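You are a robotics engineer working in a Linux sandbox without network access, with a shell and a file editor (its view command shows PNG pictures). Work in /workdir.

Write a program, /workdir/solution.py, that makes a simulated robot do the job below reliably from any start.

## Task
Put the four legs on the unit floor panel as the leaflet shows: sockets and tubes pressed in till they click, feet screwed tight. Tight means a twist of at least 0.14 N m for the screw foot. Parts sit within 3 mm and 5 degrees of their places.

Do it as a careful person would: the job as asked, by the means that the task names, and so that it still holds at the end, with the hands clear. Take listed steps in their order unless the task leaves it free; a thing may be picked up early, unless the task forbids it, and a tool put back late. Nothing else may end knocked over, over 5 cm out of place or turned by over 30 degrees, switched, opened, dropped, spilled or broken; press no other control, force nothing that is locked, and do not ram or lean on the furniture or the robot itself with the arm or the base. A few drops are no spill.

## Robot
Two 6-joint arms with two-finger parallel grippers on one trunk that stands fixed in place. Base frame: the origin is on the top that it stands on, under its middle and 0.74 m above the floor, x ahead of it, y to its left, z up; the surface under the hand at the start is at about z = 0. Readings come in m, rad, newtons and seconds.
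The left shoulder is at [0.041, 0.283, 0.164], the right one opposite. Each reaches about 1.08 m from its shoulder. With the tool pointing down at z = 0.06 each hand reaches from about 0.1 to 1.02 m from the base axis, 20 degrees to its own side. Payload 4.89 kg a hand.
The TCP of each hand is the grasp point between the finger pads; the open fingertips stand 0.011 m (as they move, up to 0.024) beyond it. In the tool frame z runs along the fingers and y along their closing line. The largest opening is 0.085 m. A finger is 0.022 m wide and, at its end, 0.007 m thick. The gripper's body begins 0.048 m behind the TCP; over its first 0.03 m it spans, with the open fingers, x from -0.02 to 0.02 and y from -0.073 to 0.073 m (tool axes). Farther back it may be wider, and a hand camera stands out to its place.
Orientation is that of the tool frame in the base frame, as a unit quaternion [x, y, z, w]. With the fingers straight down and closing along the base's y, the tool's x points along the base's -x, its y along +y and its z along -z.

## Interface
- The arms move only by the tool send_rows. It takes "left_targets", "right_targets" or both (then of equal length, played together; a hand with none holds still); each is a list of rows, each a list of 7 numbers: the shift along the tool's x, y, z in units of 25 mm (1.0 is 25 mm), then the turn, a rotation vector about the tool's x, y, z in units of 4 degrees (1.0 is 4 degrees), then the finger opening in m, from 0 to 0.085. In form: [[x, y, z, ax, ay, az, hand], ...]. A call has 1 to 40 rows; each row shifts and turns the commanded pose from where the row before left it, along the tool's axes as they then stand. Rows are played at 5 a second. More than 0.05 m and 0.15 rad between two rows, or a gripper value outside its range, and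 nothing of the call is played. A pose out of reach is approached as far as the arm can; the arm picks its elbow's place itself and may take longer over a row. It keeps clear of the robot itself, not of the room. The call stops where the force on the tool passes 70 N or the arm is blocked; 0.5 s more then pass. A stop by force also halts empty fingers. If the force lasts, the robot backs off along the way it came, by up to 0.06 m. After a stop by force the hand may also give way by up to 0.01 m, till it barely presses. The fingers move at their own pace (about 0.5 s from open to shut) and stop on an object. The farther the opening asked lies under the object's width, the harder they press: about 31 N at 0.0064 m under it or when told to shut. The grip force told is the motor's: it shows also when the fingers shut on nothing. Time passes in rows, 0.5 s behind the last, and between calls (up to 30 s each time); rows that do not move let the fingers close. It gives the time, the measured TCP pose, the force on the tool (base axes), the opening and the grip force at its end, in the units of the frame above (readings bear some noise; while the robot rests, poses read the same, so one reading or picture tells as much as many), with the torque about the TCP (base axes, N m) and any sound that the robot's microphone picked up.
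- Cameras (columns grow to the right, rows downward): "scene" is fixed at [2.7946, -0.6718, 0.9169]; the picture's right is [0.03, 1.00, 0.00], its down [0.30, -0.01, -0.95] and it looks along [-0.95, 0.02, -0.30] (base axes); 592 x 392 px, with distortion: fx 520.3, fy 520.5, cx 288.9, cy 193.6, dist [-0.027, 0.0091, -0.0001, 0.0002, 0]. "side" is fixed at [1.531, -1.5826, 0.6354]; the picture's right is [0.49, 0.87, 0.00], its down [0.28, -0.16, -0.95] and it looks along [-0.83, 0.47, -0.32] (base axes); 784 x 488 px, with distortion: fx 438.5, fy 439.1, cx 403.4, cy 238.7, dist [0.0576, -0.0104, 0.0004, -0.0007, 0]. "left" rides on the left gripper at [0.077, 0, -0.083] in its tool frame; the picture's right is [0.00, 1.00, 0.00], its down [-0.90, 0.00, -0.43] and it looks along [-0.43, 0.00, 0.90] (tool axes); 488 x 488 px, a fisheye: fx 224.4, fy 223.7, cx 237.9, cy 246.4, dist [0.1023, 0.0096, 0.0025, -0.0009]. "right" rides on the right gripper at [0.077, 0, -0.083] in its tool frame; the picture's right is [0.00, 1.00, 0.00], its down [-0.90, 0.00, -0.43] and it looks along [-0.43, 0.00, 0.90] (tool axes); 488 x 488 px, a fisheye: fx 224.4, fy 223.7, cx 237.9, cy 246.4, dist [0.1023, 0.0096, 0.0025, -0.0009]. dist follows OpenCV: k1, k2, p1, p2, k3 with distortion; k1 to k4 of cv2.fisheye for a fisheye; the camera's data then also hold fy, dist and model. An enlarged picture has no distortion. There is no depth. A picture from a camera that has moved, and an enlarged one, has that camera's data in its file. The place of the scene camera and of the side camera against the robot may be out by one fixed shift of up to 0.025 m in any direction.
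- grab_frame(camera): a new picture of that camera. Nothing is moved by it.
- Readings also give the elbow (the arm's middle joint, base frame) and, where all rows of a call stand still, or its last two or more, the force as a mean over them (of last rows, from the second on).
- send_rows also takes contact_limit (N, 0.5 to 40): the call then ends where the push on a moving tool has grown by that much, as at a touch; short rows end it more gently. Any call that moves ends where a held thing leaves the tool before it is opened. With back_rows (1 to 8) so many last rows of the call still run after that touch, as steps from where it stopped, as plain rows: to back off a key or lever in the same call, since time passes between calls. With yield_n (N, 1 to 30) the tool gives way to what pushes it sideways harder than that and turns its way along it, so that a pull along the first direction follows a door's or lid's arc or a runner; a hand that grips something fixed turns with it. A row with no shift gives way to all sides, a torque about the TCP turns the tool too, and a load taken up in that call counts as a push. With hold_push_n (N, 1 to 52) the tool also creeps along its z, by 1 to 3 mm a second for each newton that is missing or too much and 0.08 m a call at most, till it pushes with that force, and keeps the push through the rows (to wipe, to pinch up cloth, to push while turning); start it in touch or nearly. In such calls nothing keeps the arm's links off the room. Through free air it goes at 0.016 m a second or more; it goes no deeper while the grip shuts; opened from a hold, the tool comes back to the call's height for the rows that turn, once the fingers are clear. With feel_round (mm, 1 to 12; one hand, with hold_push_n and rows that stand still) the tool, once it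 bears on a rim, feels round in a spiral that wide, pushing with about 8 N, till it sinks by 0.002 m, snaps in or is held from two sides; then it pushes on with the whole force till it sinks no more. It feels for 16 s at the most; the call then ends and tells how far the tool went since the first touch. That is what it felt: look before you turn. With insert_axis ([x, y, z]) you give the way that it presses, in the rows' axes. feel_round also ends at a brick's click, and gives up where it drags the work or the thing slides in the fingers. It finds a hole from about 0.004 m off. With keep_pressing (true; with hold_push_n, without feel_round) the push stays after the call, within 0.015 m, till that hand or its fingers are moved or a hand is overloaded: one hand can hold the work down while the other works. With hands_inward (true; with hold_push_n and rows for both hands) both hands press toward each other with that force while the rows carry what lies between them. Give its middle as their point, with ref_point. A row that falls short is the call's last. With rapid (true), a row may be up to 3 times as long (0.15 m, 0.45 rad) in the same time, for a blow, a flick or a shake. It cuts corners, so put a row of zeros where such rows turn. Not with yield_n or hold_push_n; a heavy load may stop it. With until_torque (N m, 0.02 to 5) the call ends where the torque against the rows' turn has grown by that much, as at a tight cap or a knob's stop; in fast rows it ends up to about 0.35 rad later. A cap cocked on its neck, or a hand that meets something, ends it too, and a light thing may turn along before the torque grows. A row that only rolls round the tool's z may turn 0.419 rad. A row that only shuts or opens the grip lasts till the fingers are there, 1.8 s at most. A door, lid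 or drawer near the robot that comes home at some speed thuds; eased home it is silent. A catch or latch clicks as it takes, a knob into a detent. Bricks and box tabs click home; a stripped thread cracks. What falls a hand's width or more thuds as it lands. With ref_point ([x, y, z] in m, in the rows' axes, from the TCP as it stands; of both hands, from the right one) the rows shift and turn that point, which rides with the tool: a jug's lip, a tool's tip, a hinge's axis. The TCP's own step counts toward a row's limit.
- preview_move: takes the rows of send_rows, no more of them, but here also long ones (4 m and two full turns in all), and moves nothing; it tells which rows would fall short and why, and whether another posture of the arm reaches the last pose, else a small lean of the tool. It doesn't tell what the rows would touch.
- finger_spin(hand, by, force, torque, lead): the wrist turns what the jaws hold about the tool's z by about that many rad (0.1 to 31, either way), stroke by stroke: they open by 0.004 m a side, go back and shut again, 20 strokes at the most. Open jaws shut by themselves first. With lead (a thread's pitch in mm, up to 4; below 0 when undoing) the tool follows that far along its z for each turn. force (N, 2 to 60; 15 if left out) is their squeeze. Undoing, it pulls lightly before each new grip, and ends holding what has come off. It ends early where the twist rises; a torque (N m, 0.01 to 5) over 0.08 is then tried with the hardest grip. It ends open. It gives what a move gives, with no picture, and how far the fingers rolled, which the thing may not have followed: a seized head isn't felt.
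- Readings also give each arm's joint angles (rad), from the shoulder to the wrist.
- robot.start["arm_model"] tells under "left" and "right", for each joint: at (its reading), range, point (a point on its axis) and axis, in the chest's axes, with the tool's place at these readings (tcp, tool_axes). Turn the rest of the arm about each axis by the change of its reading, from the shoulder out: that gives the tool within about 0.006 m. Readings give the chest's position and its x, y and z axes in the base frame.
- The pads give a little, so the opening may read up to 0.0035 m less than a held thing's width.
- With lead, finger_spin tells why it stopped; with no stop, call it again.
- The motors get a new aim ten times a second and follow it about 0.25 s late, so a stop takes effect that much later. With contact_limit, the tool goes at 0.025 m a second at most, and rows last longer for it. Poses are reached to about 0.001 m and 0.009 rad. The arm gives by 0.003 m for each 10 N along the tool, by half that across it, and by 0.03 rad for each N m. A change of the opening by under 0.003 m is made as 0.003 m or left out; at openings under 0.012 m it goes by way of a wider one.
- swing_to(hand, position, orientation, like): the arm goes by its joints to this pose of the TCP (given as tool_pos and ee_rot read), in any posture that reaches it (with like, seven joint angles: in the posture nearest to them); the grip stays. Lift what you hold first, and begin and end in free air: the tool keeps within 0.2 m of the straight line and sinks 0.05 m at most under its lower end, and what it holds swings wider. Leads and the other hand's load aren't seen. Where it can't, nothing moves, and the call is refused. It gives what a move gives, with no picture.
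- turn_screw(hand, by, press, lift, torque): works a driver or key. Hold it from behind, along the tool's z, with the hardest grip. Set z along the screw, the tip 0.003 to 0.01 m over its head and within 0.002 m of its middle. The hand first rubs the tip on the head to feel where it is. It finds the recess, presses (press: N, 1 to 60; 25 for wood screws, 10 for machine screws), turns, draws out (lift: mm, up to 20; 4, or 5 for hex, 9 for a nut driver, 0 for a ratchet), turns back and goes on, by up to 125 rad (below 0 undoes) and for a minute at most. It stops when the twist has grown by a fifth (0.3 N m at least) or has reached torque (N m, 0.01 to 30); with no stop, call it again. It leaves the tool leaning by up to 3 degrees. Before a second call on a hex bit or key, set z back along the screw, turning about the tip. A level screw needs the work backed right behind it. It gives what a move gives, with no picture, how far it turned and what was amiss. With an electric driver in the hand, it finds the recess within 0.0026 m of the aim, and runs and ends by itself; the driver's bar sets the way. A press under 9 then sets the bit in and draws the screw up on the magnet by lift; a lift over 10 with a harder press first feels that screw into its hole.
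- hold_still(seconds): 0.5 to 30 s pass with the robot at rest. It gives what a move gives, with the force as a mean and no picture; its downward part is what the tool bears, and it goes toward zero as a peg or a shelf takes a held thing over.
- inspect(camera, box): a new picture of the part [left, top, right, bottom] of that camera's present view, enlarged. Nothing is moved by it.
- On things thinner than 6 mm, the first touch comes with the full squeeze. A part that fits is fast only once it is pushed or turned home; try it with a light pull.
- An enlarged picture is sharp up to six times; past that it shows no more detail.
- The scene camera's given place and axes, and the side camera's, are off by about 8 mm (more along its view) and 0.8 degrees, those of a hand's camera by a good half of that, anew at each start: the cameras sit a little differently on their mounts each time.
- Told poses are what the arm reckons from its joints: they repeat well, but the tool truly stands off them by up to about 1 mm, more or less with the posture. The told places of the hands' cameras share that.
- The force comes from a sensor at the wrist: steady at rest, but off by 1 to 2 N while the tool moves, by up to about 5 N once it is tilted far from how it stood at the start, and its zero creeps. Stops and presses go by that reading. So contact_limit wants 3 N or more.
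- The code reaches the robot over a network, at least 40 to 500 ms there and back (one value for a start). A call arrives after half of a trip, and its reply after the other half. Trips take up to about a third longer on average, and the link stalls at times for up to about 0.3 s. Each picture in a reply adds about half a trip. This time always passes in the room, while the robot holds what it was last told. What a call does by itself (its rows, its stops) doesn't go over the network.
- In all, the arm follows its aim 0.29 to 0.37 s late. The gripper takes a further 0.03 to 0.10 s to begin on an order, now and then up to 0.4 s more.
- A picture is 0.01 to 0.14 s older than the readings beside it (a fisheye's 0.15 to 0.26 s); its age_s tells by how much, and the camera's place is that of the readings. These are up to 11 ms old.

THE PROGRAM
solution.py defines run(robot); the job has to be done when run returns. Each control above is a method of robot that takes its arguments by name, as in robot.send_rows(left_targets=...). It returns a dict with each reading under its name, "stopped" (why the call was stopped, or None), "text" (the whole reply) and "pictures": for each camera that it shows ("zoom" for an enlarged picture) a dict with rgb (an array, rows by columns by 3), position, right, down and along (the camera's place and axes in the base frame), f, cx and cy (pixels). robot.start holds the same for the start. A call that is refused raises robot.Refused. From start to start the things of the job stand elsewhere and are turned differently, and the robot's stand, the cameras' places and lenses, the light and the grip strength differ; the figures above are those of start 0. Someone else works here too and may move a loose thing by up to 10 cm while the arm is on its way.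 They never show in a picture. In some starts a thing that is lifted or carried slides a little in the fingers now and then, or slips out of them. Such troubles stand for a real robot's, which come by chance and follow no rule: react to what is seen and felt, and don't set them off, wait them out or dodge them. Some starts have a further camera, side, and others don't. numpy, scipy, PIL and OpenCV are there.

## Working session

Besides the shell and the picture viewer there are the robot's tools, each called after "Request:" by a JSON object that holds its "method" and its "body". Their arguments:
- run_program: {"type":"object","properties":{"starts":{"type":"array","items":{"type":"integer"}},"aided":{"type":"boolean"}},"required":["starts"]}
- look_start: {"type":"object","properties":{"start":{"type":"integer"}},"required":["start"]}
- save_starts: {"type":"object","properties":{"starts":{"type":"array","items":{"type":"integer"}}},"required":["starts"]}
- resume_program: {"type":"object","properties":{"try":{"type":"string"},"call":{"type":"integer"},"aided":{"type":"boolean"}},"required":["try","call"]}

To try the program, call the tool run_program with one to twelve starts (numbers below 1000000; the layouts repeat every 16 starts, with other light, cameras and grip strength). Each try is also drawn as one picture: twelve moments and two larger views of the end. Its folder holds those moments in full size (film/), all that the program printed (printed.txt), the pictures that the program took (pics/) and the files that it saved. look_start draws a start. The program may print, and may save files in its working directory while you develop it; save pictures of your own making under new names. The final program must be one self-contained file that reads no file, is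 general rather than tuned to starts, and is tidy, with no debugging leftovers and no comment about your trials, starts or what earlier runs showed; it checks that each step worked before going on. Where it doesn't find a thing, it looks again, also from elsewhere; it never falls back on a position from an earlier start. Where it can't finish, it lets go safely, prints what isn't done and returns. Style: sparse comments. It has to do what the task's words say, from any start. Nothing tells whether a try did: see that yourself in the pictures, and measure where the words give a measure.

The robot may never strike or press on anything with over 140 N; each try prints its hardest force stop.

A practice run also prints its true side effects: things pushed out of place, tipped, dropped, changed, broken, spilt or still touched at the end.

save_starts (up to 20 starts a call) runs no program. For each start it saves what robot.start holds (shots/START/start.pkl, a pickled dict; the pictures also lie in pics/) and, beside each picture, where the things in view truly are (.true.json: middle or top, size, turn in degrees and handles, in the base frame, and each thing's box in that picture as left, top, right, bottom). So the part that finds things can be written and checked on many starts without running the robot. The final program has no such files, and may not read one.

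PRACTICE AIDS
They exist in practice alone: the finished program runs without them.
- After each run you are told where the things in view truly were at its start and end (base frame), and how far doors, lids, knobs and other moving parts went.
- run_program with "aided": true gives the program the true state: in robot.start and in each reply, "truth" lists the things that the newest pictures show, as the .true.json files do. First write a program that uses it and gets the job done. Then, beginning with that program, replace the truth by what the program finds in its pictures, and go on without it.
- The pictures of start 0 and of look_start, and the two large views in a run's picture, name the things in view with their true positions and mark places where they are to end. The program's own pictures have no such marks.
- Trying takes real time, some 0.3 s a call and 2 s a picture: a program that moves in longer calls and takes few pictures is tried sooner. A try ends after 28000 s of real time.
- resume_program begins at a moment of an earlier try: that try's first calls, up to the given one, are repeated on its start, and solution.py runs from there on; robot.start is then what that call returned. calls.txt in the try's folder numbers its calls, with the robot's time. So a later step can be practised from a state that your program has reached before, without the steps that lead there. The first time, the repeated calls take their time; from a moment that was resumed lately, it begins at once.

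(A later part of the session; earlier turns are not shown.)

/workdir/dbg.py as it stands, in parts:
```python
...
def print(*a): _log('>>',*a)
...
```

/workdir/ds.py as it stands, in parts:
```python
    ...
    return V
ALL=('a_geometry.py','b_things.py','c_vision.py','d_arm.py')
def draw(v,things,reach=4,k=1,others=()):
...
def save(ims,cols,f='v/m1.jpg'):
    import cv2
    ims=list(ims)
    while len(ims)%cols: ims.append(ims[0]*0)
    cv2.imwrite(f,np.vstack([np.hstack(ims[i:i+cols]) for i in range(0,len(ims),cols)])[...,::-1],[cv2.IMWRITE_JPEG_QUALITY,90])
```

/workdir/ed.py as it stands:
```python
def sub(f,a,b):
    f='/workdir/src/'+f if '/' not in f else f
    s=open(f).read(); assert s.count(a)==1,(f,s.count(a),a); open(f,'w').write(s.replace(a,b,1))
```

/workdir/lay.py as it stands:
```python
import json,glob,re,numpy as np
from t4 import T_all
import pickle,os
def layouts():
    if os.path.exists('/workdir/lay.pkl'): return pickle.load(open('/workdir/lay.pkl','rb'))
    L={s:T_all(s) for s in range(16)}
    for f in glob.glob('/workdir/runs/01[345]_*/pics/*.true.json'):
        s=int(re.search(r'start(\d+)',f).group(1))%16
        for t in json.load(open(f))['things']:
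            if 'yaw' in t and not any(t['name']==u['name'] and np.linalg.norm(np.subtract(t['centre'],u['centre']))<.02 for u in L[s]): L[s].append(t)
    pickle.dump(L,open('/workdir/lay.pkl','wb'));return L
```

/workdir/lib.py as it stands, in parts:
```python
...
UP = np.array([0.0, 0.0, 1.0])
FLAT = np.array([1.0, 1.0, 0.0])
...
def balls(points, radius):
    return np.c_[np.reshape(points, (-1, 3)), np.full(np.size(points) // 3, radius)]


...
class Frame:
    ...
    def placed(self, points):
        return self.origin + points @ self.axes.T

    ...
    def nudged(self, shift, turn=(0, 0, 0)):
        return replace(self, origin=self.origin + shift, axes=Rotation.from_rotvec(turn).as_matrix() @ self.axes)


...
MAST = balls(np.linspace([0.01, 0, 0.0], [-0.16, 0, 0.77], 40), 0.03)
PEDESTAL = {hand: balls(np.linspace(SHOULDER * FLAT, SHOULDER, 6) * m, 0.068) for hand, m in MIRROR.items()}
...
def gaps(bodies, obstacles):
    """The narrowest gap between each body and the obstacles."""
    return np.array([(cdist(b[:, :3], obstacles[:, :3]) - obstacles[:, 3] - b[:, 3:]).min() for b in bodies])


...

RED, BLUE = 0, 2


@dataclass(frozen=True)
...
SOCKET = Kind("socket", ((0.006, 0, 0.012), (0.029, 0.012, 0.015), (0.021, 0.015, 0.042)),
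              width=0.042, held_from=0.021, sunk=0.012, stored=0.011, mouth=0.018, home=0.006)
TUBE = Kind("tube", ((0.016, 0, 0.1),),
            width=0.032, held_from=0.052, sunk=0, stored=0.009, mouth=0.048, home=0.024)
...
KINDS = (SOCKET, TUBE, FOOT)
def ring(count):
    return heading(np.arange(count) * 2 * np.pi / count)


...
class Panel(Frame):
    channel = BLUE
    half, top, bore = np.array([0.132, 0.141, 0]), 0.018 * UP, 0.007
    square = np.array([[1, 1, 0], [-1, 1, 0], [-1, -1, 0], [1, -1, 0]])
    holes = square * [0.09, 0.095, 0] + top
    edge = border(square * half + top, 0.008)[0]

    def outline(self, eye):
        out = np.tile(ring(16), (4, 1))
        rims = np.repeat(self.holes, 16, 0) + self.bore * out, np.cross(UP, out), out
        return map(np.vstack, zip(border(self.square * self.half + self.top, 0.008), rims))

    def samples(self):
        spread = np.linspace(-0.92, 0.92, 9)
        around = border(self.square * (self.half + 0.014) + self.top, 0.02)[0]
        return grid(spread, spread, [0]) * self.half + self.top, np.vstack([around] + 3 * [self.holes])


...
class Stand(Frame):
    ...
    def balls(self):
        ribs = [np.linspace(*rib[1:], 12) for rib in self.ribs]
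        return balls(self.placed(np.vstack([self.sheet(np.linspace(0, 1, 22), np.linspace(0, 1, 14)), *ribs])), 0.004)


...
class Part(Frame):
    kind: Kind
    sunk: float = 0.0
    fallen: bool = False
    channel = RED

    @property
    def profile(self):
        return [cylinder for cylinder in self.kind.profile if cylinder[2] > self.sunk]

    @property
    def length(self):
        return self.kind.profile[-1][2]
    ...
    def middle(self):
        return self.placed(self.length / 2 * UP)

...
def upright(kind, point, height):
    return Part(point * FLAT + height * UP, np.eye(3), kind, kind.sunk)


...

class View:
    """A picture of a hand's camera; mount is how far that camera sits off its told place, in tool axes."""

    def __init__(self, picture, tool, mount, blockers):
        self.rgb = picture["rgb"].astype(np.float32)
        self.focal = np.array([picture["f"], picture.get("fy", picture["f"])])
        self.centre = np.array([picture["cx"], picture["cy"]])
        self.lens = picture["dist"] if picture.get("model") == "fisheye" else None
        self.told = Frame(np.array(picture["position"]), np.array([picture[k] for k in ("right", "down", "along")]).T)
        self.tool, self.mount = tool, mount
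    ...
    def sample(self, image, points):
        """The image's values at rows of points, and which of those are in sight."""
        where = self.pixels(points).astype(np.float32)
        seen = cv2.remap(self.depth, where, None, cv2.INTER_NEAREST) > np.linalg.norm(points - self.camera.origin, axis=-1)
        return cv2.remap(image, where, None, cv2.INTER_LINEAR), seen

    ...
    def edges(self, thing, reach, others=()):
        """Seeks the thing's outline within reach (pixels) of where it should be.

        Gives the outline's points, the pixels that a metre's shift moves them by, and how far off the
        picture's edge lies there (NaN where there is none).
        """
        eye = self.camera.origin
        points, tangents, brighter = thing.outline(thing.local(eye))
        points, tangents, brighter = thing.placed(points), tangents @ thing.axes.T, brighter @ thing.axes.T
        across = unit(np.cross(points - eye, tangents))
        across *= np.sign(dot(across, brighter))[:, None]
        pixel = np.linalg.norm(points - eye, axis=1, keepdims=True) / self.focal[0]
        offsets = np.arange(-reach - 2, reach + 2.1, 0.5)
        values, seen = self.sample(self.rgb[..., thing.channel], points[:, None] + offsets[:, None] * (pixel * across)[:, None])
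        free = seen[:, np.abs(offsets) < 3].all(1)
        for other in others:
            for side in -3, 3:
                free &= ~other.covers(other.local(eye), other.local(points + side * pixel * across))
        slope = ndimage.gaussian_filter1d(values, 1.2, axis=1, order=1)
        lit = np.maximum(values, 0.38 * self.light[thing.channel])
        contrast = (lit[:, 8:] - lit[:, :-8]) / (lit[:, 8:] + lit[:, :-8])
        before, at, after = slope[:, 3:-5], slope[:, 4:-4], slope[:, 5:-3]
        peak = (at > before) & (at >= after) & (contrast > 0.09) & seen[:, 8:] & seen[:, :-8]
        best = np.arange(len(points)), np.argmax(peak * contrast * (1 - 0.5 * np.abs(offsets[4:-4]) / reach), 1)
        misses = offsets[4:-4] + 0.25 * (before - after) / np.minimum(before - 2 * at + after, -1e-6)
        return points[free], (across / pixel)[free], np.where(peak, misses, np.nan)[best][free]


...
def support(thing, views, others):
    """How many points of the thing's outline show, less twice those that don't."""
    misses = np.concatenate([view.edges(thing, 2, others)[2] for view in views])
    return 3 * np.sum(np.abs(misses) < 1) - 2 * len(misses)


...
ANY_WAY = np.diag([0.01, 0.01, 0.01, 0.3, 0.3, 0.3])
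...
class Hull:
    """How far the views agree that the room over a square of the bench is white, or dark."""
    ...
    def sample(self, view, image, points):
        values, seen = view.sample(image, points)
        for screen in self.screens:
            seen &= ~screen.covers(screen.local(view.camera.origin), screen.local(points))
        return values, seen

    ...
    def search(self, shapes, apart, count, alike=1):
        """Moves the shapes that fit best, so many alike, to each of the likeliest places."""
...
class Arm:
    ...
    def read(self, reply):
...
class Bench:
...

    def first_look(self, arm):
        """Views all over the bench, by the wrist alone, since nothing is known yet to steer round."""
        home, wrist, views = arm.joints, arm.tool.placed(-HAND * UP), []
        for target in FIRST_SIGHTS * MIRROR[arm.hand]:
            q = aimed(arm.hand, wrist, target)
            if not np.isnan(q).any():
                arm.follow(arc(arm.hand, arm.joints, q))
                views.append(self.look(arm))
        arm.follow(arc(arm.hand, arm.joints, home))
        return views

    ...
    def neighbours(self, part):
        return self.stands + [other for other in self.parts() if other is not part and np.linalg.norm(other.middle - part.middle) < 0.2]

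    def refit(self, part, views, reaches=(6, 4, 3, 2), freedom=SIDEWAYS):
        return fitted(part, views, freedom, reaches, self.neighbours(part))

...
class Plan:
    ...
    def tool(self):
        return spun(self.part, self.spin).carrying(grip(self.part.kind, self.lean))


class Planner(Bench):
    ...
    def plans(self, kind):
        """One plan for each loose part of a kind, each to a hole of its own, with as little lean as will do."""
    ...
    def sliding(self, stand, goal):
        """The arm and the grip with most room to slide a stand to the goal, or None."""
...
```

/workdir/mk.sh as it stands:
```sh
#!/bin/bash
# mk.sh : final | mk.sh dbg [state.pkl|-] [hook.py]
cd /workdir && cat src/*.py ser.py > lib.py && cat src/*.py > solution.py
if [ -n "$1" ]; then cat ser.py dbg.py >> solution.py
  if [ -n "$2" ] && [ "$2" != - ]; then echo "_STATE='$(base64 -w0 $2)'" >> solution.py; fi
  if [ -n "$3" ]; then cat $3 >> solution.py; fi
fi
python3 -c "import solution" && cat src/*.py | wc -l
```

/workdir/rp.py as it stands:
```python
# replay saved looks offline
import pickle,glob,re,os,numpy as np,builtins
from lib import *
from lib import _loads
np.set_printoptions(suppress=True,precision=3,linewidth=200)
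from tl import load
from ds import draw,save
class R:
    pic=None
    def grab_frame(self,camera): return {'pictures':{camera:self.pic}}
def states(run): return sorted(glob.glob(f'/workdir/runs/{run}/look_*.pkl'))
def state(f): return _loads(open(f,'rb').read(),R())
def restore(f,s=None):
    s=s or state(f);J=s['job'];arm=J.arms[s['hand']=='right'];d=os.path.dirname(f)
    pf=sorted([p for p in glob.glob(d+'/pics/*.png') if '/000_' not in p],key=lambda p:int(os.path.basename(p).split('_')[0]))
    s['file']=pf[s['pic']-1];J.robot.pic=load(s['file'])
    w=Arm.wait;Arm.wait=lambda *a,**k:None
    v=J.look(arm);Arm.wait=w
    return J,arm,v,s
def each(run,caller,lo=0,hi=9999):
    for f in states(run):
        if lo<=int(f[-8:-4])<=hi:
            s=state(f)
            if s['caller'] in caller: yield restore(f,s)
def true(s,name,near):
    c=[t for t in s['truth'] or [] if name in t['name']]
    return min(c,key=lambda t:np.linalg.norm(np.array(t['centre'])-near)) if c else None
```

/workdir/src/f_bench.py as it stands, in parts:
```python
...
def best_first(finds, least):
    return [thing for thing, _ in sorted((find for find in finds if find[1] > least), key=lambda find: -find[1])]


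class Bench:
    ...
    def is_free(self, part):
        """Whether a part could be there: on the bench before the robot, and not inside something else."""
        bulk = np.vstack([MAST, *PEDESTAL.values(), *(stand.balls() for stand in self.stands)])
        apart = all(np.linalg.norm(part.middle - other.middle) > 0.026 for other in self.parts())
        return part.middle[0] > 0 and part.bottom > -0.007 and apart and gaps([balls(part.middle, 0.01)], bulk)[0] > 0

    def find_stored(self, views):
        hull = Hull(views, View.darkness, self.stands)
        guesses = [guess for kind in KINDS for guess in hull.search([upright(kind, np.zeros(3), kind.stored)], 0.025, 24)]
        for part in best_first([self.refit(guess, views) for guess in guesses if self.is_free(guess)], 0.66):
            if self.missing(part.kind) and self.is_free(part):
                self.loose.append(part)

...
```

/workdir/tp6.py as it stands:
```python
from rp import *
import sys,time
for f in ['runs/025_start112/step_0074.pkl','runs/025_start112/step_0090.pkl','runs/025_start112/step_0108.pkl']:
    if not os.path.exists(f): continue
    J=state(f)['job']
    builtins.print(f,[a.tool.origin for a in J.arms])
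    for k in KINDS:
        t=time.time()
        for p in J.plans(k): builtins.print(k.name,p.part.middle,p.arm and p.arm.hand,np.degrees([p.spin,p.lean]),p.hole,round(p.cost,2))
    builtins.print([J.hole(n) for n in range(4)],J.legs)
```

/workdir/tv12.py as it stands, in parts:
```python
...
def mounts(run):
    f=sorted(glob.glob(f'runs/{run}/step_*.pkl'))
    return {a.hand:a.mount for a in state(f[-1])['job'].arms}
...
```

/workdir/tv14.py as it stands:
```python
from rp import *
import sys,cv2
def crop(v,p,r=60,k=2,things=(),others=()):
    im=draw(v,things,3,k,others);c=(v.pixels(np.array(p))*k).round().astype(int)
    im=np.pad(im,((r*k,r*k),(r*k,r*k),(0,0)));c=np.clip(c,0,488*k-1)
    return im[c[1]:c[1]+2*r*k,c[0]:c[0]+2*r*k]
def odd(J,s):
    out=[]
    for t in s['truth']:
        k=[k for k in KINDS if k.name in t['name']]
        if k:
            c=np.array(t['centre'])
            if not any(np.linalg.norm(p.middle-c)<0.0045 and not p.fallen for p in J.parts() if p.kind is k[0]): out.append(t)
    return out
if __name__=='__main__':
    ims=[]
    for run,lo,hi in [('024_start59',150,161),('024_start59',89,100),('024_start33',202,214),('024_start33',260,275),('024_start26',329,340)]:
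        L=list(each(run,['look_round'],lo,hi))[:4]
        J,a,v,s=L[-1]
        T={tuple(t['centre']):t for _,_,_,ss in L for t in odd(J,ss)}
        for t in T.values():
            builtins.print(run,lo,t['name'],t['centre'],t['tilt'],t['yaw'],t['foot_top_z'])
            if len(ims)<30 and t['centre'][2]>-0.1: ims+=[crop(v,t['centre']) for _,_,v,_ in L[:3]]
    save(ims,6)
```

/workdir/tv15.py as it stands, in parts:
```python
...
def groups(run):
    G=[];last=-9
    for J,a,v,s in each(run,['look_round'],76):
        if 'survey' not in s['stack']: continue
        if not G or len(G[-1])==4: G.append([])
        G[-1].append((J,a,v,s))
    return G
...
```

View /workdir/runs/025_start112/film.png

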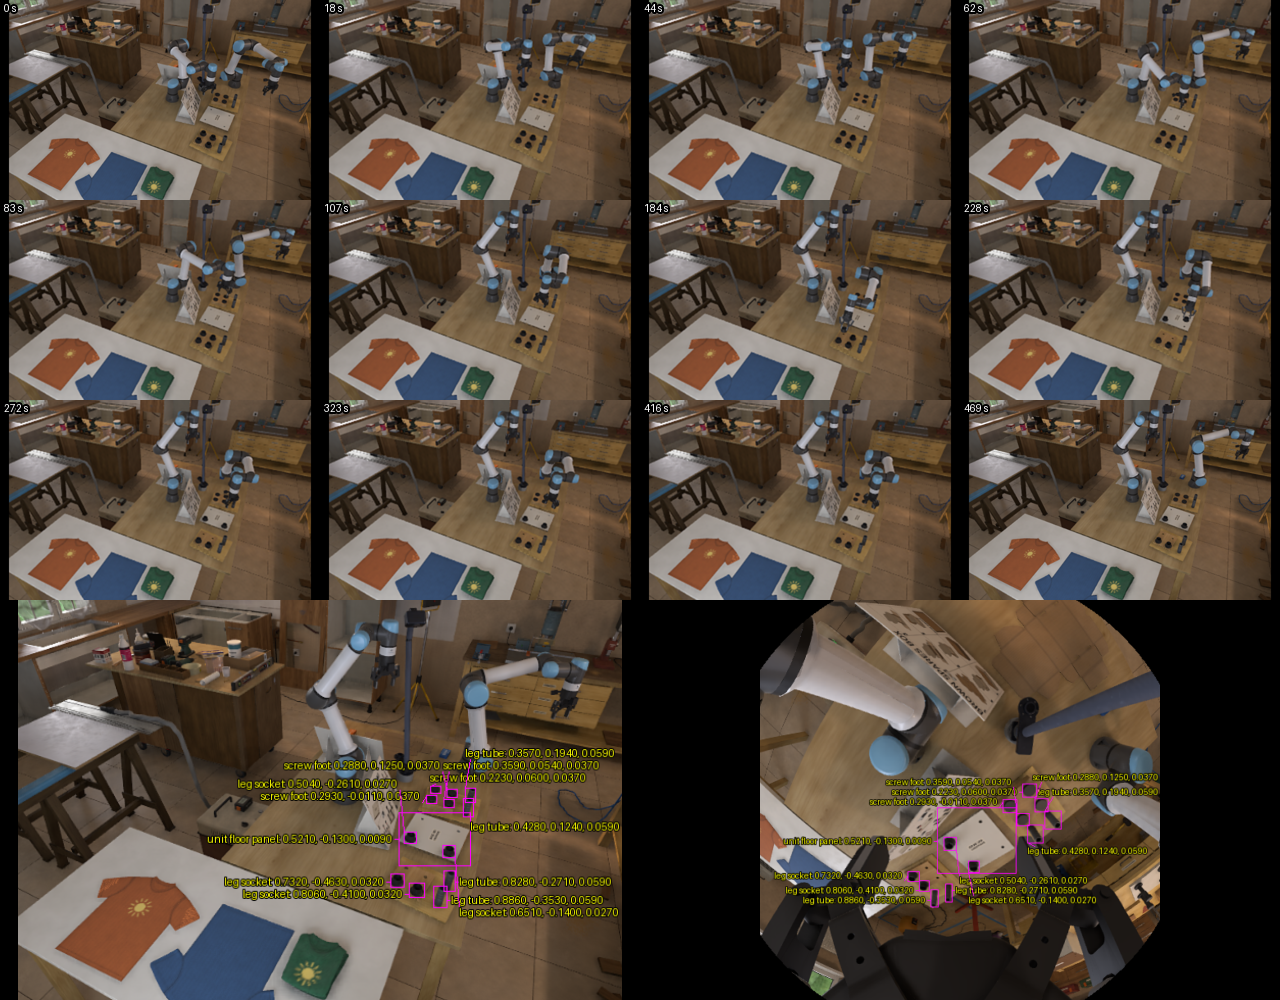

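```bash
cd /workdir; sed -i 's/step_0074/step_0075/; s/step_0090/step_0091/; s/step_0108/step_0109/' tp6.py; cat >> tp6.py <<'E'
J=state('runs/025_start112/step_0075.pkl')['job']
stand=J.stands[0]
footprints = [balls(part.middle * FLAT, 0.06) for part in J.loose] + [balls(J.panel.placed(Panel.edge), 0)]
for by in [0.09, -0.09, 0.18, -0.18, 0.24, -0.24]:
    goal = stand.nudged(stand.axes @ [by, 0.1 * abs(by), 0])
    fixed = np.vstack([MAST, *PEDESTAL.values(), *footprints])
    J.stands[0]=goal
    pl=[[ (p.arm and p.arm.hand[0],int(np.degrees(p.lean)),round(p.cost,1)) for p in J.plans(k)] for k in KINDS]
    J.stands[0]=stand
    builtins.print(by,goal.origin,gaps([goal.balls()], fixed)[0],bool(J.sliding(stand, goal)),pl)
E
python3 tp6.py; cat tp1.py
```

```text
runs/025_start112/step_0075.pkl [array([0.33 , 0.681, 0.45 ]), array([ 0.039, -0.235,  0.629])]
socket [ 0.806 -0.41   0.032] None [0. 0.] 0 inf
socket [ 0.748 -0.329  0.032] left [315.  35.] 0 2.25
socket [ 0.673 -0.383  0.032] left [315.  35.] 3 2.13
socket [ 0.731 -0.464  0.032] None [0. 0.] 0 inf
tube [0.357 0.194 0.059] left [345.  -0.] 2 0.2
tube [ 0.827 -0.272  0.059] left [315.  35.] 0 2.34
tube [ 0.054 -0.327  0.059] None [0. 0.] 0 inf
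tube [0.427 0.124 0.059] left [330.  -0.] 1 0.06
foot [0.223 0.06  0.037] left [270.  -0.] 2 0.18
foot [0.288 0.125 0.037] left [ 0. -0.] 1 0.19
foot [ 0.293 -0.011  0.037] left [270.  -0.] 3 0.28
foot [0.358 0.054 0.037] left [ 0. -0.] 0 0.3
[array([ 0.651, -0.141,  0.018]), array([ 0.536, -0.002,  0.018]), array([ 0.39 , -0.122,  0.018]), array([ 0.504, -0.261,  0.018])] [[], [], [], []]
runs/025_start112/step_0091.pkl [array([ 0.47 , -0.227,  0.095]), array([ 0.039, -0.235,  0.629])]
socket [ 0.806 -0.41   0.032] None [0. 0.] 0 inf
socket [ 0.748 -0.329  0.032] left [315.  35.] 0 2.18
socket [ 0.731 -0.464  0.032] None [0. 0.] 0 inf
tube [0.357 0.194 0.059] left [345.  -0.] 2 0.2
tube [ 0.827 -0.272  0.059] left [315.  35.] 0 2.35
tube [ 0.054 -0.327  0.059] None [0. 0.] 0 inf
tube [0.427 0.124 0.059] left [330.  -0.] 1 0.06
foot [0.223 0.06  0.037] left [270.  -0.] 2 0.18
foot [0.288 0.125 0.037] left [ 0. -0.] 1 0.18
foot [ 0.293 -0.011  0.037] left [270.  -0.] 3 0.27
foot [0.358 0.054 0.037] left [ 0. -0.] 0 0.29
[array([ 0.651, -0.139,  0.018]), array([ 0.536, -0.   ,  0.018]), array([ 0.39 , -0.121,  0.018]), array([ 0.504, -0.26 ,  0.018])] [[], [], [], [Kind(name='socket', profile=((0.006, 0, 0.012), (0.029, 0.012, 0.015), (0.021, 0.015, 0.042)), width=0.042, held_from=0.021, sunk=0.012, stored=0.011, mouth=0.018, home=0.006)]]
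runs/025_start112/step_0109.pkl [array([ 0.616, -0.106,  0.096]), array([ 0.039, -0.235,  0.629])]
socket [ 0.806 -0.41   0.032] None [0. 0.] 0 inf
socket [ 0.731 -0.464  0.032] None [0. 0.] 0 inf
tube [0.357 0.194 0.059] left [345.  -0.] 2 0.2
tube [ 0.827 -0.272  0.059] left [315.  35.] 0 2.35
tube [ 0.054 -0.327  0.059] None [0. 0.] 0 inf
tube [0.427 0.124 0.059] left [330.  -0.] 1 0.06
foot [0.223 0.06  0.037] left [270.  -0.] 2 0.18
foot [0.288 0.125 0.037] left [ 0. -0.] 1 0.18
foot [ 0.293 -0.011  0.037] left [270.  -0.] 3 0.27
foot [0.358 0.054 0.037] left [ 0. -0.] 0 0.29
[array([ 0.649, -0.14 ,  0.018]), array([ 0.534, -0.002,  0.018]), array([ 0.388, -0.122,  0.018]), array([ 0.502, -0.261,  0.018])] [[Kind(name='socket', profile=((0.006, 0, 0.012), (0.029, 0.012, 0.015), (0.021, 0.015, 0.042)), width=0.042, held_from=0.021, sunk=0.012, stored=0.011, mouth=0.018, home=0.006)], [], [], [Kind(name='socket', profile=((0.006, 0, 0.012), (0.029, 0.012, 0.015), (0.021, 0.015, 0.042)), width=0.042, held_from=0.021, sunk=0.012, stored=0.011, mouth=0.018, home=0.006)]]
0.09 [ 0.222 -0.286  0.   ] -0.014111209032428646 True [[(None, 0, inf), ('l', 35, np.float64(2.2)), ('l', 35, np.float64(2.1)), (None, 0, inf)], [('l', 0, np.float64(0.2)), ('l', 35, np.float64(2.3)), (None, 0, inf), ('l', 0, np.float64(0.1))], [('l', 0, np.float64(0.2)), ('l', 0, np.float64(0.2)), ('l', 0, np.float64(0.3)), ('l', 0, np.float64(0.3))]]
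-0.09 [ 0.364 -0.397  0.   ] 0.04252978190220991 True [[(None, 0, inf), ('l', 35, np.float64(2.2)), ('l', 35, np.float64(2.1)), (None, 0, inf)], [('l', 0, np.float64(0.2)), ('l', 35, np.float64(2.3)), (None, 0, inf), ('l', 0, np.float64(0.1))], [('l', 0, np.float64(0.2)), ('l', 0, np.float64(0.2)), ('l', 0, np.float64(0.3)), ('l', 0, np.float64(0.3))]]
0.18 [ 0.145 -0.239  0.   ] 0.008978509881386407 True [[(None, 0, inf), ('l', 35, np.float64(2.2)), ('l', 35, np.float64(2.1)), (None, 0, inf)], [('l', 0, np.float64(0.2)), ('l', 35, np.float64(2.3)), (None, 0, inf), ('l', 0, np.float64(0.1))], [('l', 0, np.float64(0.2)), ('l', 0, np.float64(0.2)), ('l', 0, np.float64(0.3)), ('l', 0, np.float64(0.3))]]
-0.18 [ 0.43  -0.459  0.   ] 0.025806657182464738 True [[(None, 0, inf), ('l', 35, np.float64(2.2)), ('l', 35, np.float64(2.1)), (None, 0, inf)], [('l', 0, np.float64(0.2)), ('l', 35, np.float64(2.3)), (None, 0, inf), ('l', 0, np.float64(0.1))], [('l', 0, np.float64(0.2)), ('l', 0, np.float64(0.2)), ('l', 0, np.float64(0.3)), ('l', 0, np.float64(0.3))]]
0.24 [ 0.094 -0.207  0.   ] -0.017271684832892778 True [[(None, 0, inf), ('l', 35, np.float64(2.2)), ('l', 35, np.float64(2.1)), (None, 0, inf)], [('l', 0, np.float64(0.2)), ('l', 35, np.float64(2.3)), (None, 0, inf), ('l', 0, np.float64(0.1))], [('l', 0, np.float64(0.2)), ('l', 0, np.float64(0.2)), ('l', 0, np.float64(0.3)), ('l', 0, np.float64(0.3))]]
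-0.24 [ 0.473 -0.5    0.   ] 0.026749151595806726 True [[(None, 0, inf), ('l', 35, np.float64(2.2)), ('l', 35, np.float64(2.1)), (None, 0, inf)], [('l', 0, np.float64(0.2)), ('l', 35, np.float64(2.3)), (None, 0, inf), ('l', 0, np.float64(0.1))], [('l', 0, np.float64(0.2)), ('l', 0, np.float64(0.2)), ('l', 0, np.float64(0.3)), ('l', 0, np.float64(0.3))]]
import numpy as np,time,sys
from lib import *
from lay import layouts
def fake(s):
    L=layouts()[s]
    J=Job.__new__(Job);J.legs=[[],[],[],[]];J.failed_grips=[];J.working=None;J.arms=[]
    for h,pk in(('left',0),('right',1)):
        a=Arm.__new__(Arm);a.hand=h;a.held=None;a.opening=a.width=0.085;J.arms.append(a)
    mk=lambda cls,u:level(cls,np.radians(u['yaw'])).nudged(np.array(u['centre'])*FLAT)
    J.panel=[mk(Panel,u) for u in L if u['name']=='unit floor panel'][0]
    J.stands=[mk(Stand,u) for u in L if u['name']=='unit floor leaflet']+([level(Stand,np.pi).nudged(np.array([.146,.168,0]))] if s==11 else [])
    J.loose=[upright(k,np.array(u['centre']),k.stored) for u in L for k in KINDS if k.name in u['name']]
    for a in J.arms:
        for p in PARKS*MIRROR[a.hand]:
            q=joint_angles(a.hand,np.r_[p,0,0,0])
            if clearance(a.hand,q,gripper_balls(.085),J.obstacles(a))[0]>0.004: break
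        a.joints=q[0];a.parked=a.balls();a.tool=Frame(p,tool_axes(np.zeros(6)))
    return J
if __name__=='__main__':
  for s in map(int,sys.argv[1:]) if sys.argv[1:] else range(16):
    J=fake(s);t=time.time();out=[]
    n=len(J.loose)
    if not all(p.arm for p in J.plans(SOCKET)):
        r=J.making_room();out.append(str(r and (J.stands[0].local(r[1].origin).round(2),J.sliding(J.stands[0],r[1])[0].hand)))
        if r: J.stands[r[0]]=r[1]
    for k in KINDS:
        for p in J.plans(k):
            out.append(f"{p.arm.hand[0]}{np.degrees(p.lean):+.0f}" if p.arm else 'XXX')
        J.loose=[p for p in J.loose if p.kind is not k]
        for l in J.legs: l.append(k)
        out.append('|')
    sys.stdout.write(f"{s} n={n} {' '.join(out)} {time.time()-t:.1f}\n")
```

```bash
cd /workdir; cat > tv16.py <<'E'
from rp import *
from tv14 import crop
import sys
run=sys.argv[1]
J=state(sorted(glob.glob(f'runs/{run}/step_*'))[1])['job']
V=[]
for _,a,v,s in each(run,['look_round','first_look'],0,74):
    v.mount=J.arms[s['hand']=='right'].mount;V.append(v)
for p in J.loose:
    builtins.print(p.kind.name,p.middle,round(J.refit(p,V,(2,))[1],2),support(p,V,J.neighbours(p)),[int(support(p,[v],J.neighbours(p))) for v in V])
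ph=[p for p in J.loose if p.middle[0]<0.1][0]
tr=upright(TUBE,np.array([.886,-.353,0]),TUBE.stored)
builtins.print(J.refit(tr,V)[1],support(tr,V,J.neighbours(tr)),[int(support(tr,[v],J.neighbours(tr))) for v in V])
ims=[crop(v,p.middle,r=40,k=2,things=[p],others=J.neighbours(p)) for p in (ph,tr) for v in V if len(v.edges(p,2,J.neighbours(p))[2])>5]
save(ims,8)
E
python3 tv16.py 025_start112
```

```text
foot [0.223 0.06  0.037] 0.98 622 [65, 63, 65, 0, 65, 63, 63, 0, 0, 38, 0, 0, 22, 57, 0, 0, 0, 0, 0, 57, 0, 64]
foot [0.288 0.125 0.037] 0.98 670 [63, 67, 64, 0, 64, 64, 52, 0, 0, 58, 0, 0, 14, 57, 52, 0, 0, 0, 0, 51, 0, 64]
foot [ 0.293 -0.011  0.037] 0.96 854 [63, 63, 63, 0, 44, 65, 49, 0, 9, 45, 0, 18, 58, 61, 21, 22, 45, 29, 12, 60, 63, 64]
foot [0.358 0.054 0.037] 0.9 758 [63, 65, 63, 42, 0, 55, 57, 0, 18, 38, -18, 1, 55, 42, 46, 26, 6, 28, 12, 45, 50, 64]
socket [ 0.806 -0.41   0.032] 0.87 428 [0, 37, 11, 0, 0, 0, 39, 63, 0, 0, 0, 46, 23, 63, 0, 0, 0, 8, 0, 22, 53, 63]
socket [ 0.748 -0.329  0.032] 0.85 556 [0, 31, 9, 11, 0, 0, 60, 70, 0, 53, 10, 7, 17, 66, 73, 28, 0, 8, 26, 6, 31, 50]
tube [0.357 0.194 0.059] 0.86 660 [12, 15, 57, 69, 45, 48, 60, 0, 0, 0, 0, 0, 0, 93, 46, 72, 0, 9, 0, 66, 19, 49]
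tube [ 0.827 -0.272  0.059] 0.81 480 [0, 18, 41, 51, 0, 0, 69, 36, 0, 11, 0, -36, 28, 0, 42, 0, 59, -1, 18, 54, 51, 39]
tube [ 0.054 -0.327  0.059] 0.85 9 [9, 0, 0, 0, 0, 0, 0, 0, 0, 0, 0, 0, 0, 0, 0, 0, 0, 0, 0, 0, 0, 0]
socket [ 0.673 -0.383  0.032] 0.82 509 [-70, 34, 11, 0, 33, 0, 33, 57, -3, 36, 25, 44, 69, 54, 50, 49, -21, 16, 6, 11, 33, 42]
socket [ 0.731 -0.464  0.032] 0.82 358 [-4, 9, 14, 0, 0, 0, 0, 58, 0, 0, 0, 6, 66, 57, 0, 0, 0, 23, 0, 20, 44, 65]
tube [0.427 0.124 0.059] 0.81 668 [66, 36, 54, 81, 0, 45, 24, 0, 0, 0, -18, 11, 5, 39, -5, 67, 0, 50, 7, 57, 75, 74]
0.8171521035598706 322 [0, 30, 3, 12, 0, 0, 78, 81, 0, 0, 0, -26, 0, 13, 0, 0, 0, 0, 0, 51, 30, 50]
```

View /workdir/v/m1.jpg

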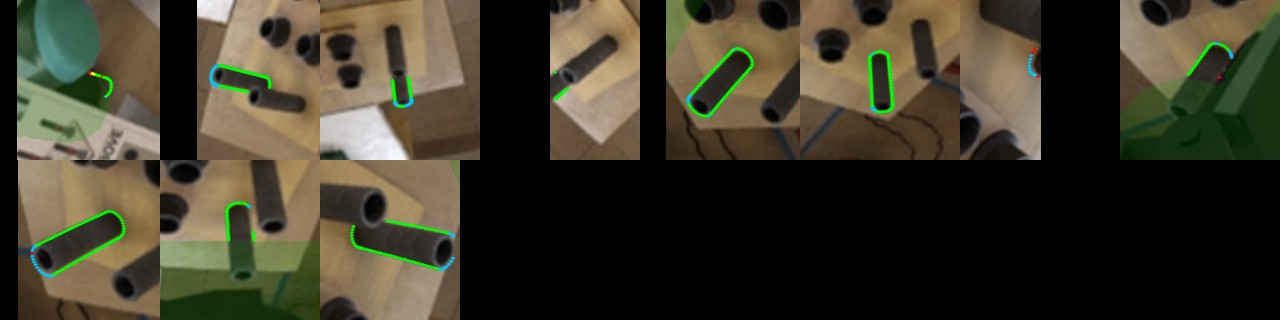

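```bash
cd /workdir; cat > /tmp/e.py <<'E'
from ed import sub
sub('f_bench.py','''        for part in best_first([self.refit(guess, views) for guess in guesses if self.is_free(guess)], 0.66):
''','''        parts = [self.refit(guess, views)[0] for guess in guesses if self.is_free(guess)]
        for part in best_first([(part, support(part, views, self.stands)) for part in parts], 60):
''')
E
PYTHONPATH=. python3 /tmp/e.py; ./mk.sh dbg; cat > tv17.py <<'E'
from rp import *
import sys
for run in sys.argv[1:]:
    run=run.replace('runs/','')
    try: J=state(sorted(glob.glob(f'runs/{run}/step_*'))[1])
    except Exception as e: builtins.print(run,'skip');continue
    n=J['n'];J=J['job'];V=[];T={}
    for _,a,v,s in each(run,['look_round','first_look'],0,n):
        v.mount=J.arms[s['hand']=='right'].mount;V.append(v)
        T.update({tuple(t['centre']):t for t in s['truth'] if any(k.name in t['name'] for k in KINDS)})
    J.loose=[]
    hull = Hull(V, View.darkness, J.stands)
    guesses = [guess for kind in KINDS for guess in hull.search([upright(kind, np.zeros(3), kind.stored)], 0.025, 24)]
    fits=[J.refit(g,V) for g in guesses if J.is_free(g)]
    good={};bad=[]
    for p,sh in fits:
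        su=support(p,V,J.stands);c=min(T,key=lambda c:np.linalg.norm(p.middle-c))
        if np.linalg.norm(p.middle-c)<.006 and p.kind.name in T[c]['name']: good[c]=max(good.get(c,(-999,0)),(int(su),round(float(sh),2)))
        elif su>-50: bad.append((int(su),round(float(sh),2),p.kind.name[0],round(float(np.linalg.norm(p.middle-c)),2)))
    builtins.print(run,len(good),sorted(good.values())[:3],'| bad',sorted(bad)[::-1][:3],flush=True)
E
python3 tv17.py runs/025* runs/023* 2>&1 | tail -20 & python3 tv17.py runs/022* runs/024* 2>&1 | tail -20; wait
```

```text
1447
022_start17 12 [(354, 0.79), (595, 0.94), (641, 0.87)] | bad []
022_start19 skip
022_start20 skip
022_start21 12 [(302, 0.77), (309, 0.77), (475, 0.79)] | bad []
022_start23 12 [(294, 0.76), (330, 0.77), (597, 0.99)] | bad []
022_start29 12 [(477, 0.79), (543, 0.83), (643, 0.96)] | bad []
024_start26 12 [(69, 0.69), (249, 0.72), (326, 0.74)] | bad []
024_start31 12 [(47, 0.68), (292, 0.86), (297, 0.74)] | bad [(-35, 0.42, 'f', 0.39)]
024_start33 12 [(308, 0.76), (580, 0.88), (594, 0.87)] | bad []
024_start59 12 [(144, 0.75), (241, 0.85), (250, 0.84)] | bad [(-26, 0.39, 'f', 0.35)]
025_start112 12 [(248, 0.78), (353, 0.81), (421, 0.86)] | bad [(9, 0.81, 't', 0.4)]
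025_start122 12 [(196, 0.73), (307, 0.74), (492, 0.86)] | bad []
025_start127 12 [(393, 0.82), (467, 0.79), (533, 0.93)] | bad []
023_start109 12 [(430, 0.81), (479, 0.97), (552, 0.8)] | bad [(-32, 0.54, 's', 0.69)]
023_start25 12 [(283, 0.75), (378, 0.92), (524, 0.83)] | bad []
023_start27 12 [(21, 0.67), (156, 0.72), (185, 0.81)] | bad []
023_start28 12 [(259, 0.75), (276, 0.76), (444, 0.77)] | bad []
023_start35 12 [(363, 0.78), (373, 0.79), (635, 0.82)] | bad [(-26, 0.58, 's', 0.9)]
023_start36 12 [(186, 0.73), (511, 0.8), (551, 0.81)] | bad []
```

```bash
cd /workdir; sed -i 's/for part in parts\], 60):/for part in parts], 40):/' src/f_bench.py; ./mk.sh dbg; (python3 tv15.py 024_start59 024_start26 > /tmp/a.txt 2>&1 &  python3 tv15.py 024_start33 024_start31 > /tmp/b.txt 2>&1; wait); cat /tmp/a.txt /tmp/b.txt | grep -v '\[\]  ' | cut -c1-330
```

```text
1447
start59 100 [ 0.84 -0.34] ['socket err [ 0. -1.  0.] tilt 40/38 sup 113 sh 0.80']  3s
start59 124 [ 0.65 -0.31] ['socket err [ 0. -0. -1.] tilt 0/0 sup 275 sh 0.95'] MISSED [((0.812, -0.562, 0.048), 38)] 2s
start59 137 [ 0.76 -0.23] ['socket err [-0. -1. -2.] tilt 0/0 sup 228 sh 0.94']  2s
start59 161 [ 0.84 -0.34] ['socket err [-0. -0. -1.] tilt 0/0 sup 250 sh 0.97', 'socket err [ 0.  1. -1.] tilt 7/27 sup 54 sh 0.73'] MISSED [((0.856, -0.561, 0.03), 27)] 4s
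start59 174 [ 0.76 -0.23] ['socket err [-0. -1. -2.] tilt 0/0 sup 209 sh 0.92'] MISSED [((0.826, -0.401, 0.021), 27)] 4s
start59 199 [ 0.7  -0.58] ['socket err [ 0.  1. -1.] tilt 0/0 sup 232 sh 0.99', 'socket err [-0. -0.  0.] tilt 25/27 sup 107 sh 0.78'] MISSED [((0.856, -0.561, 0.03), 27)] 5s
start59 212 [ 0.51 -0.19] ['socket err [ 1. -1. -2.] tilt 0/0 sup 194 sh 0.92']  6s
start59 271 [ 0.76 -0.23] ['socket err [-0.  0. -2.] tilt 32/27 sup 39 sh 0.72']  4s
start59 305 [ 0.82 -0.41] ['socket err [1. 1. 0.] tilt 13/27 sup 95 sh 0.77'] MISSED [((0.856, -0.561, 0.03), 27), ((0.895, -0.524, 0.059), 0)] 6s
start59 387 [ 0.7  -0.58] ['socket err [-0. -0.  0.] tilt 26/27 sup 130 sh 0.84'] MISSED [((0.856, -0.561, 0.03), 27)] 3s
start59 412 [ 0.81 -0.3 ] [] MISSED [((0.856, -0.561, 0.03), 27), ((0.826, -0.401, 0.021), 27)] 2s
start59 434 [ 0.84 -0.34] [] MISSED [((0.768, -0.493, 0.044), 0), ((0.856, -0.561, 0.03), 27), ((0.826, -0.401, 0.021), 27)] 2s
start26 286 [0.69 0.15] ['tube err [-1. -1. -2.] tilt 0/0 sup 254 sh 0.90']  5s
start33 99 [ 0.36 -0.07] ['socket err [ 0. -1. -1.] tilt 0/0 sup 244 sh 1.00']  2s
start33 126 [ 0.36 -0.07] ['socket err [-1.  1. -0.] tilt 0/0 sup 318 sh 1.00']  2s
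start33 166 [ 0.36 -0.07] ['socket err [ 1. -0. -1.] tilt 0/0 sup 254 sh 1.00']  2s
start33 190 [ 0.36 -0.07] ['socket err [ 0. -0. -1.] tilt 0/0 sup 210 sh 0.94']  2s
start33 213 [ 0.51 -0.13] ['socket err [-0.  0. -1.] tilt 0/0 sup 292 sh 0.97']  2s
start33 271 [ 0.63 -0.09] ['socket err [ 0.  1. -1.] tilt 0/0 sup 215 sh 0.95']  2s
start33 298 [ 0.5  -0.08] ['socket err [ 1. -1. -2.] tilt 0/0 sup 155 sh 0.90']  2s
start33 341 [ 0.72 -0.35] ['socket err [ 0.  0. -1.] tilt 0/0 sup 264 sh 0.96']  2s
start33 419 [ 0.72 -0.35] ['socket err [ 0.  0. -1.] tilt 0/0 sup 272 sh 0.97']  2s
start31 151 [0.66 0.16] ['socket err [ 0. -0. -1.] tilt 0/0 sup 313 sh 1.00']  2s
```

```bash
cd /workdir; cat > tv18.py <<'E'
from rp import *
from tv14 import crop
from tv15 import groups
import sys
G={g[-1][3]['n']:g for g in groups('024_start59')}
def truepose(J,V,c,tilt):
    best=[]
    for w in ring(24):
        p=Part(np.zeros(3),Rotation.from_rotvec(np.radians(tilt)*w).as_matrix(),SOCKET,fallen=True)
        p=p.nudged(np.array(c)-p.middle)
        best.append((support(p,V,J.stands),p))
    return max(best,key=lambda b:b[0])
if __name__=='__main__':
  ims=[]
  for n,c,t in [(161,(0.826,-0.401,0.021),27),(161,(0.856,-0.561,0.03),27),(387,(0.856,-0.561,0.03),27),(174,(0.826,-0.401,0.021),27)]:
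    g=G[n];J=g[-1][0];V=[x[2] for x in g]
    s,p=truepose(J,V,c,t);builtins.print(n,s,p.axes[:,2],p.bottom)
    ims+=[crop(v,c,r=32,k=5,things=[p],others=J.stands) for v in V]
  save(ims,4)
E
python3 tv18.py
```

```text
161 -48 [ 0.    -0.454  0.891] -0.00043508000639300463
161 -153 [ 0.439 -0.118  0.891] 0.008564919993606993
387 -86 [ 0.454 -0.     0.891] 0.008564919993606993
174 -43 [ 0.    -0.454  0.891] -0.00043508000639300463
```

View /workdir/v/m1.jpg

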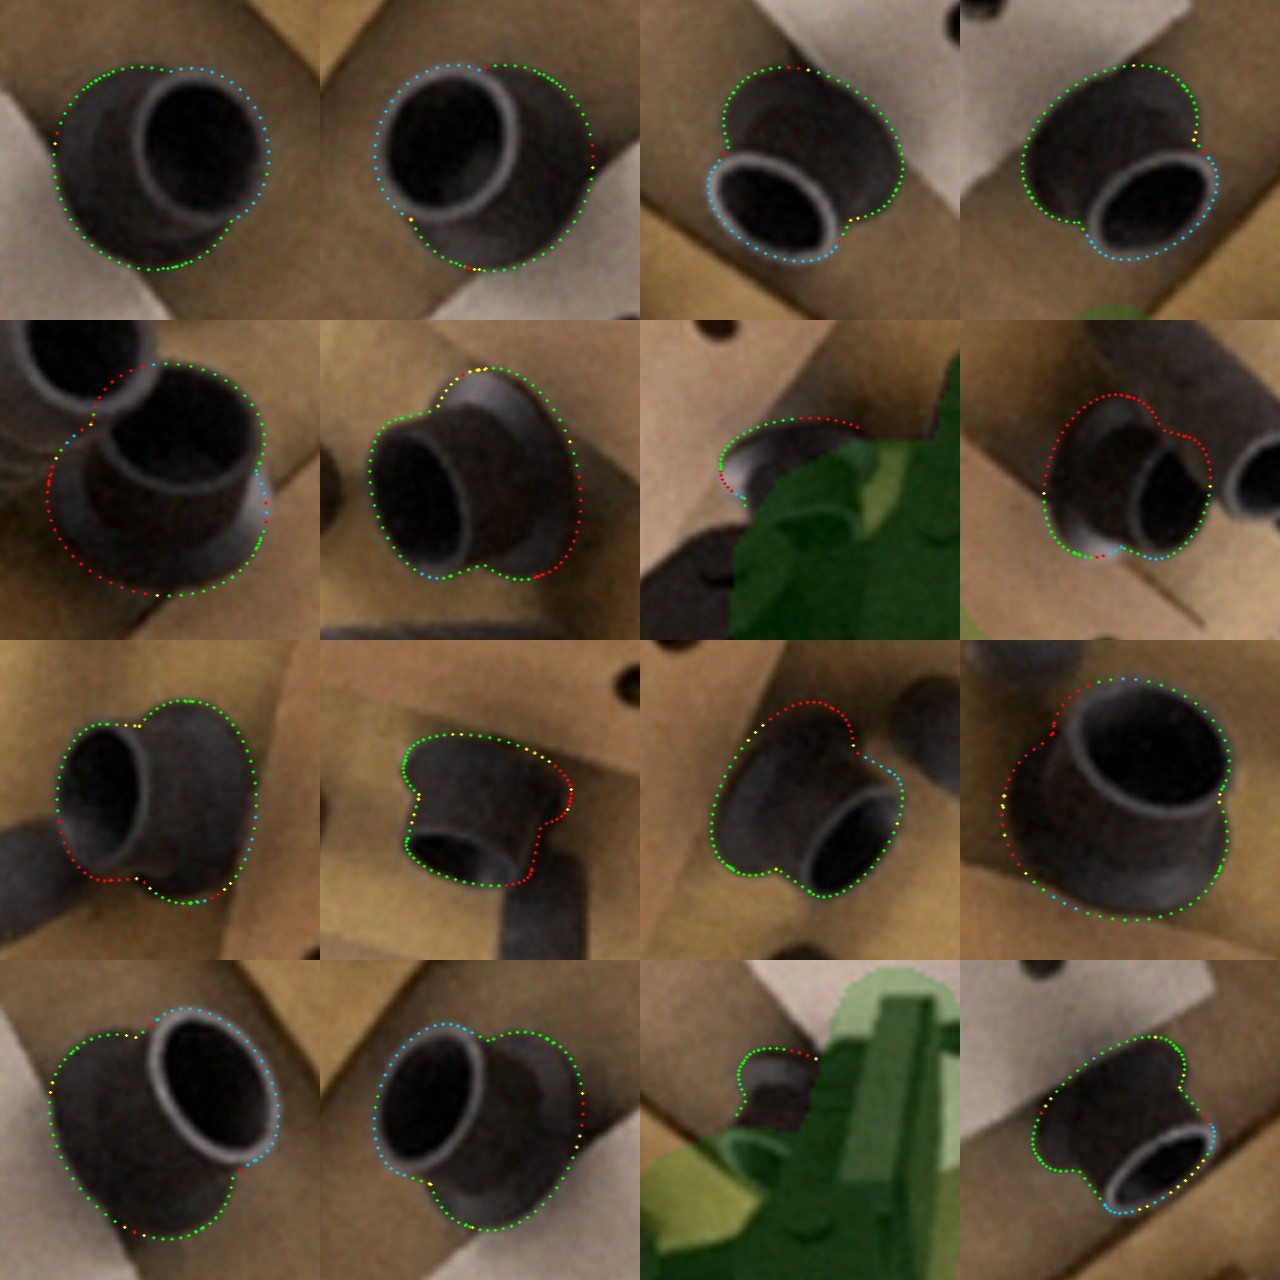

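```bash
cd /workdir; cat > /tmp/e.py <<'E'
from ed import sub
sub('c_vision.py','''        values, seen = self.sample(self.rgb[..., thing.channel], points[:, None]''','''        values, seen = self.sample(self.rgb @ thing.tone, points[:, None]''')
sub('c_vision.py','0.38 * self.light[thing.channel])','SHADOW * self.light @ thing.tone)')
sub('c_vision.py','''class View:
''','''SHADOW = 0.38


class View:
''')
E
PYTHONPATH=. python3 /tmp/e.py; sed -i 's/    channel = BLUE/    tone = WHITE_ON_WOOD/; s/    channel = RED/    tone = GREY_ON_WOOD/' src/b_things.py
python3 - <<'E'
s=open('/workdir/src/b_things.py').read()
s=s.replace("RED, BLUE = 0, 2\n","RED, BLUE = 0, 2\nWHITE_ON_WOOD, GREY_ON_WOOD = np.float32([[0, 0, 1], [1, 0, -0.6]])   # mixes of the colours that show an edge best\n")
open('/workdir/src/b_things.py','w').write(s)
E
./mk.sh dbg; cat > tv19.py <<'E'
from rp import *
import lib,sys
from tv18 import G,truepose
cases=[]
for run in '025_start112 025_start122 025_start127 023_start109 023_start25 023_start28 023_start35 023_start36 022_start17 022_start21 022_start23 022_start29'.split():
    for J,a,v,s in each(run,['pick']):
        tcp=a.tool.placed(0.1*UP);p=min(J.loose,key=lambda p:np.linalg.norm(p.middle-tcp));t=true(s,p.kind.name,p.middle)
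        cases.append((run,J,v,p,np.array(t['centre'])))
tilted=[]
for n,c,t in [(161,(0.826,-0.401,0.021),27),(161,(0.856,-0.561,0.03),27),(387,(0.856,-0.561,0.03),27),(174,(0.826,-0.401,0.021),27),(100,(0.812,-0.562,0.048),38)]:
    g=G[n];J=g[-1][0];V=[x[2] for x in g]
    tilted.append((J,V,truepose(J,V,c,t)[1],c))
for k,sh in [(0,.38),(0.4,.38),(0.6,.38),(0.8,.38),(0.4,.25),(0.6,.25),(0.8,.25),(0.6,.15)]:
    Part.tone=np.float32([1,0,-k]);lib.SHADOW=sh;out={}
    for run,J,v,p,c in cases:
        q,s=J.refit(p,[v],(10,7,5,3,2));out.setdefault(p.kind.name,[]).append((s,*(q.middle-c)[:2]*1000))
    o=''
    for n,x in out.items():
        x=np.array(x);o+=f'{n} {np.mean(x[:,0]):.2f} min {x[:,0].min():.2f} e {np.sqrt((x[:,1:]**2).mean()):.2f} | '
    T=[]
    for J,V,p,c in tilted:
        q,s=J.refit(p,V,(4,3,2,2),ANY_WAY);T.append(f'{s:.2f}/{np.degrees(np.arccos(q.axes[2,2])):.0f}')
    builtins.print(k,sh,o,*T,flush=True)
E
python3 tv19.py
```

```text
1451
0 0.38 socket 0.90 min 0.73 e 0.97 | tube 0.86 min 0.72 e 1.08 | foot 0.77 min 0.59 e 0.90 |  0.66/31 0.58/30 0.60/24 0.61/26 0.79/40
0.4 0.38 socket 0.93 min 0.74 e 0.97 | tube 0.87 min 0.76 e 1.08 | foot 0.78 min 0.61 e 0.90 |  0.66/30 0.63/29 0.69/25 0.61/26 0.80/40
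0.6 0.38 socket 0.94 min 0.76 e 0.97 | tube 0.88 min 0.78 e 1.06 | foot 0.80 min 0.64 e 0.89 |  0.66/27 0.66/29 0.71/26 0.65/26 0.81/40
0.8 0.38 socket 0.96 min 0.77 e 0.97 | tube 0.89 min 0.80 e 1.10 | foot 0.82 min 0.67 e 0.90 |  0.71/27 0.70/29 0.73/27 0.68/26 0.82/40
0.4 0.25 socket 0.93 min 0.74 e 0.97 | tube 0.87 min 0.76 e 1.08 | foot 0.80 min 0.66 e 0.89 |  0.68/30 0.84/30 0.80/27 0.67/27 0.85/40
0.6 0.25 socket 0.94 min 0.76 e 0.97 | tube 0.87 min 0.78 e 1.08 | foot 0.81 min 0.66 e 0.89 |  0.67/28 0.92/30 0.86/27 0.68/27 0.85/40
0.8 0.25 socket 0.96 min 0.77 e 0.97 | tube 0.89 min 0.80 e 1.10 | foot 0.84 min 0.67 e 0.89 |  0.82/29 0.96/30 0.91/27 0.72/27 0.86/40
0.6 0.15 socket 0.94 min 0.76 e 0.97 | tube 0.87 min 0.78 e 1.08 | foot 0.81 min 0.66 e 0.88 |  0.68/28 0.93/30 0.86/28 0.70/27 0.86/40
```

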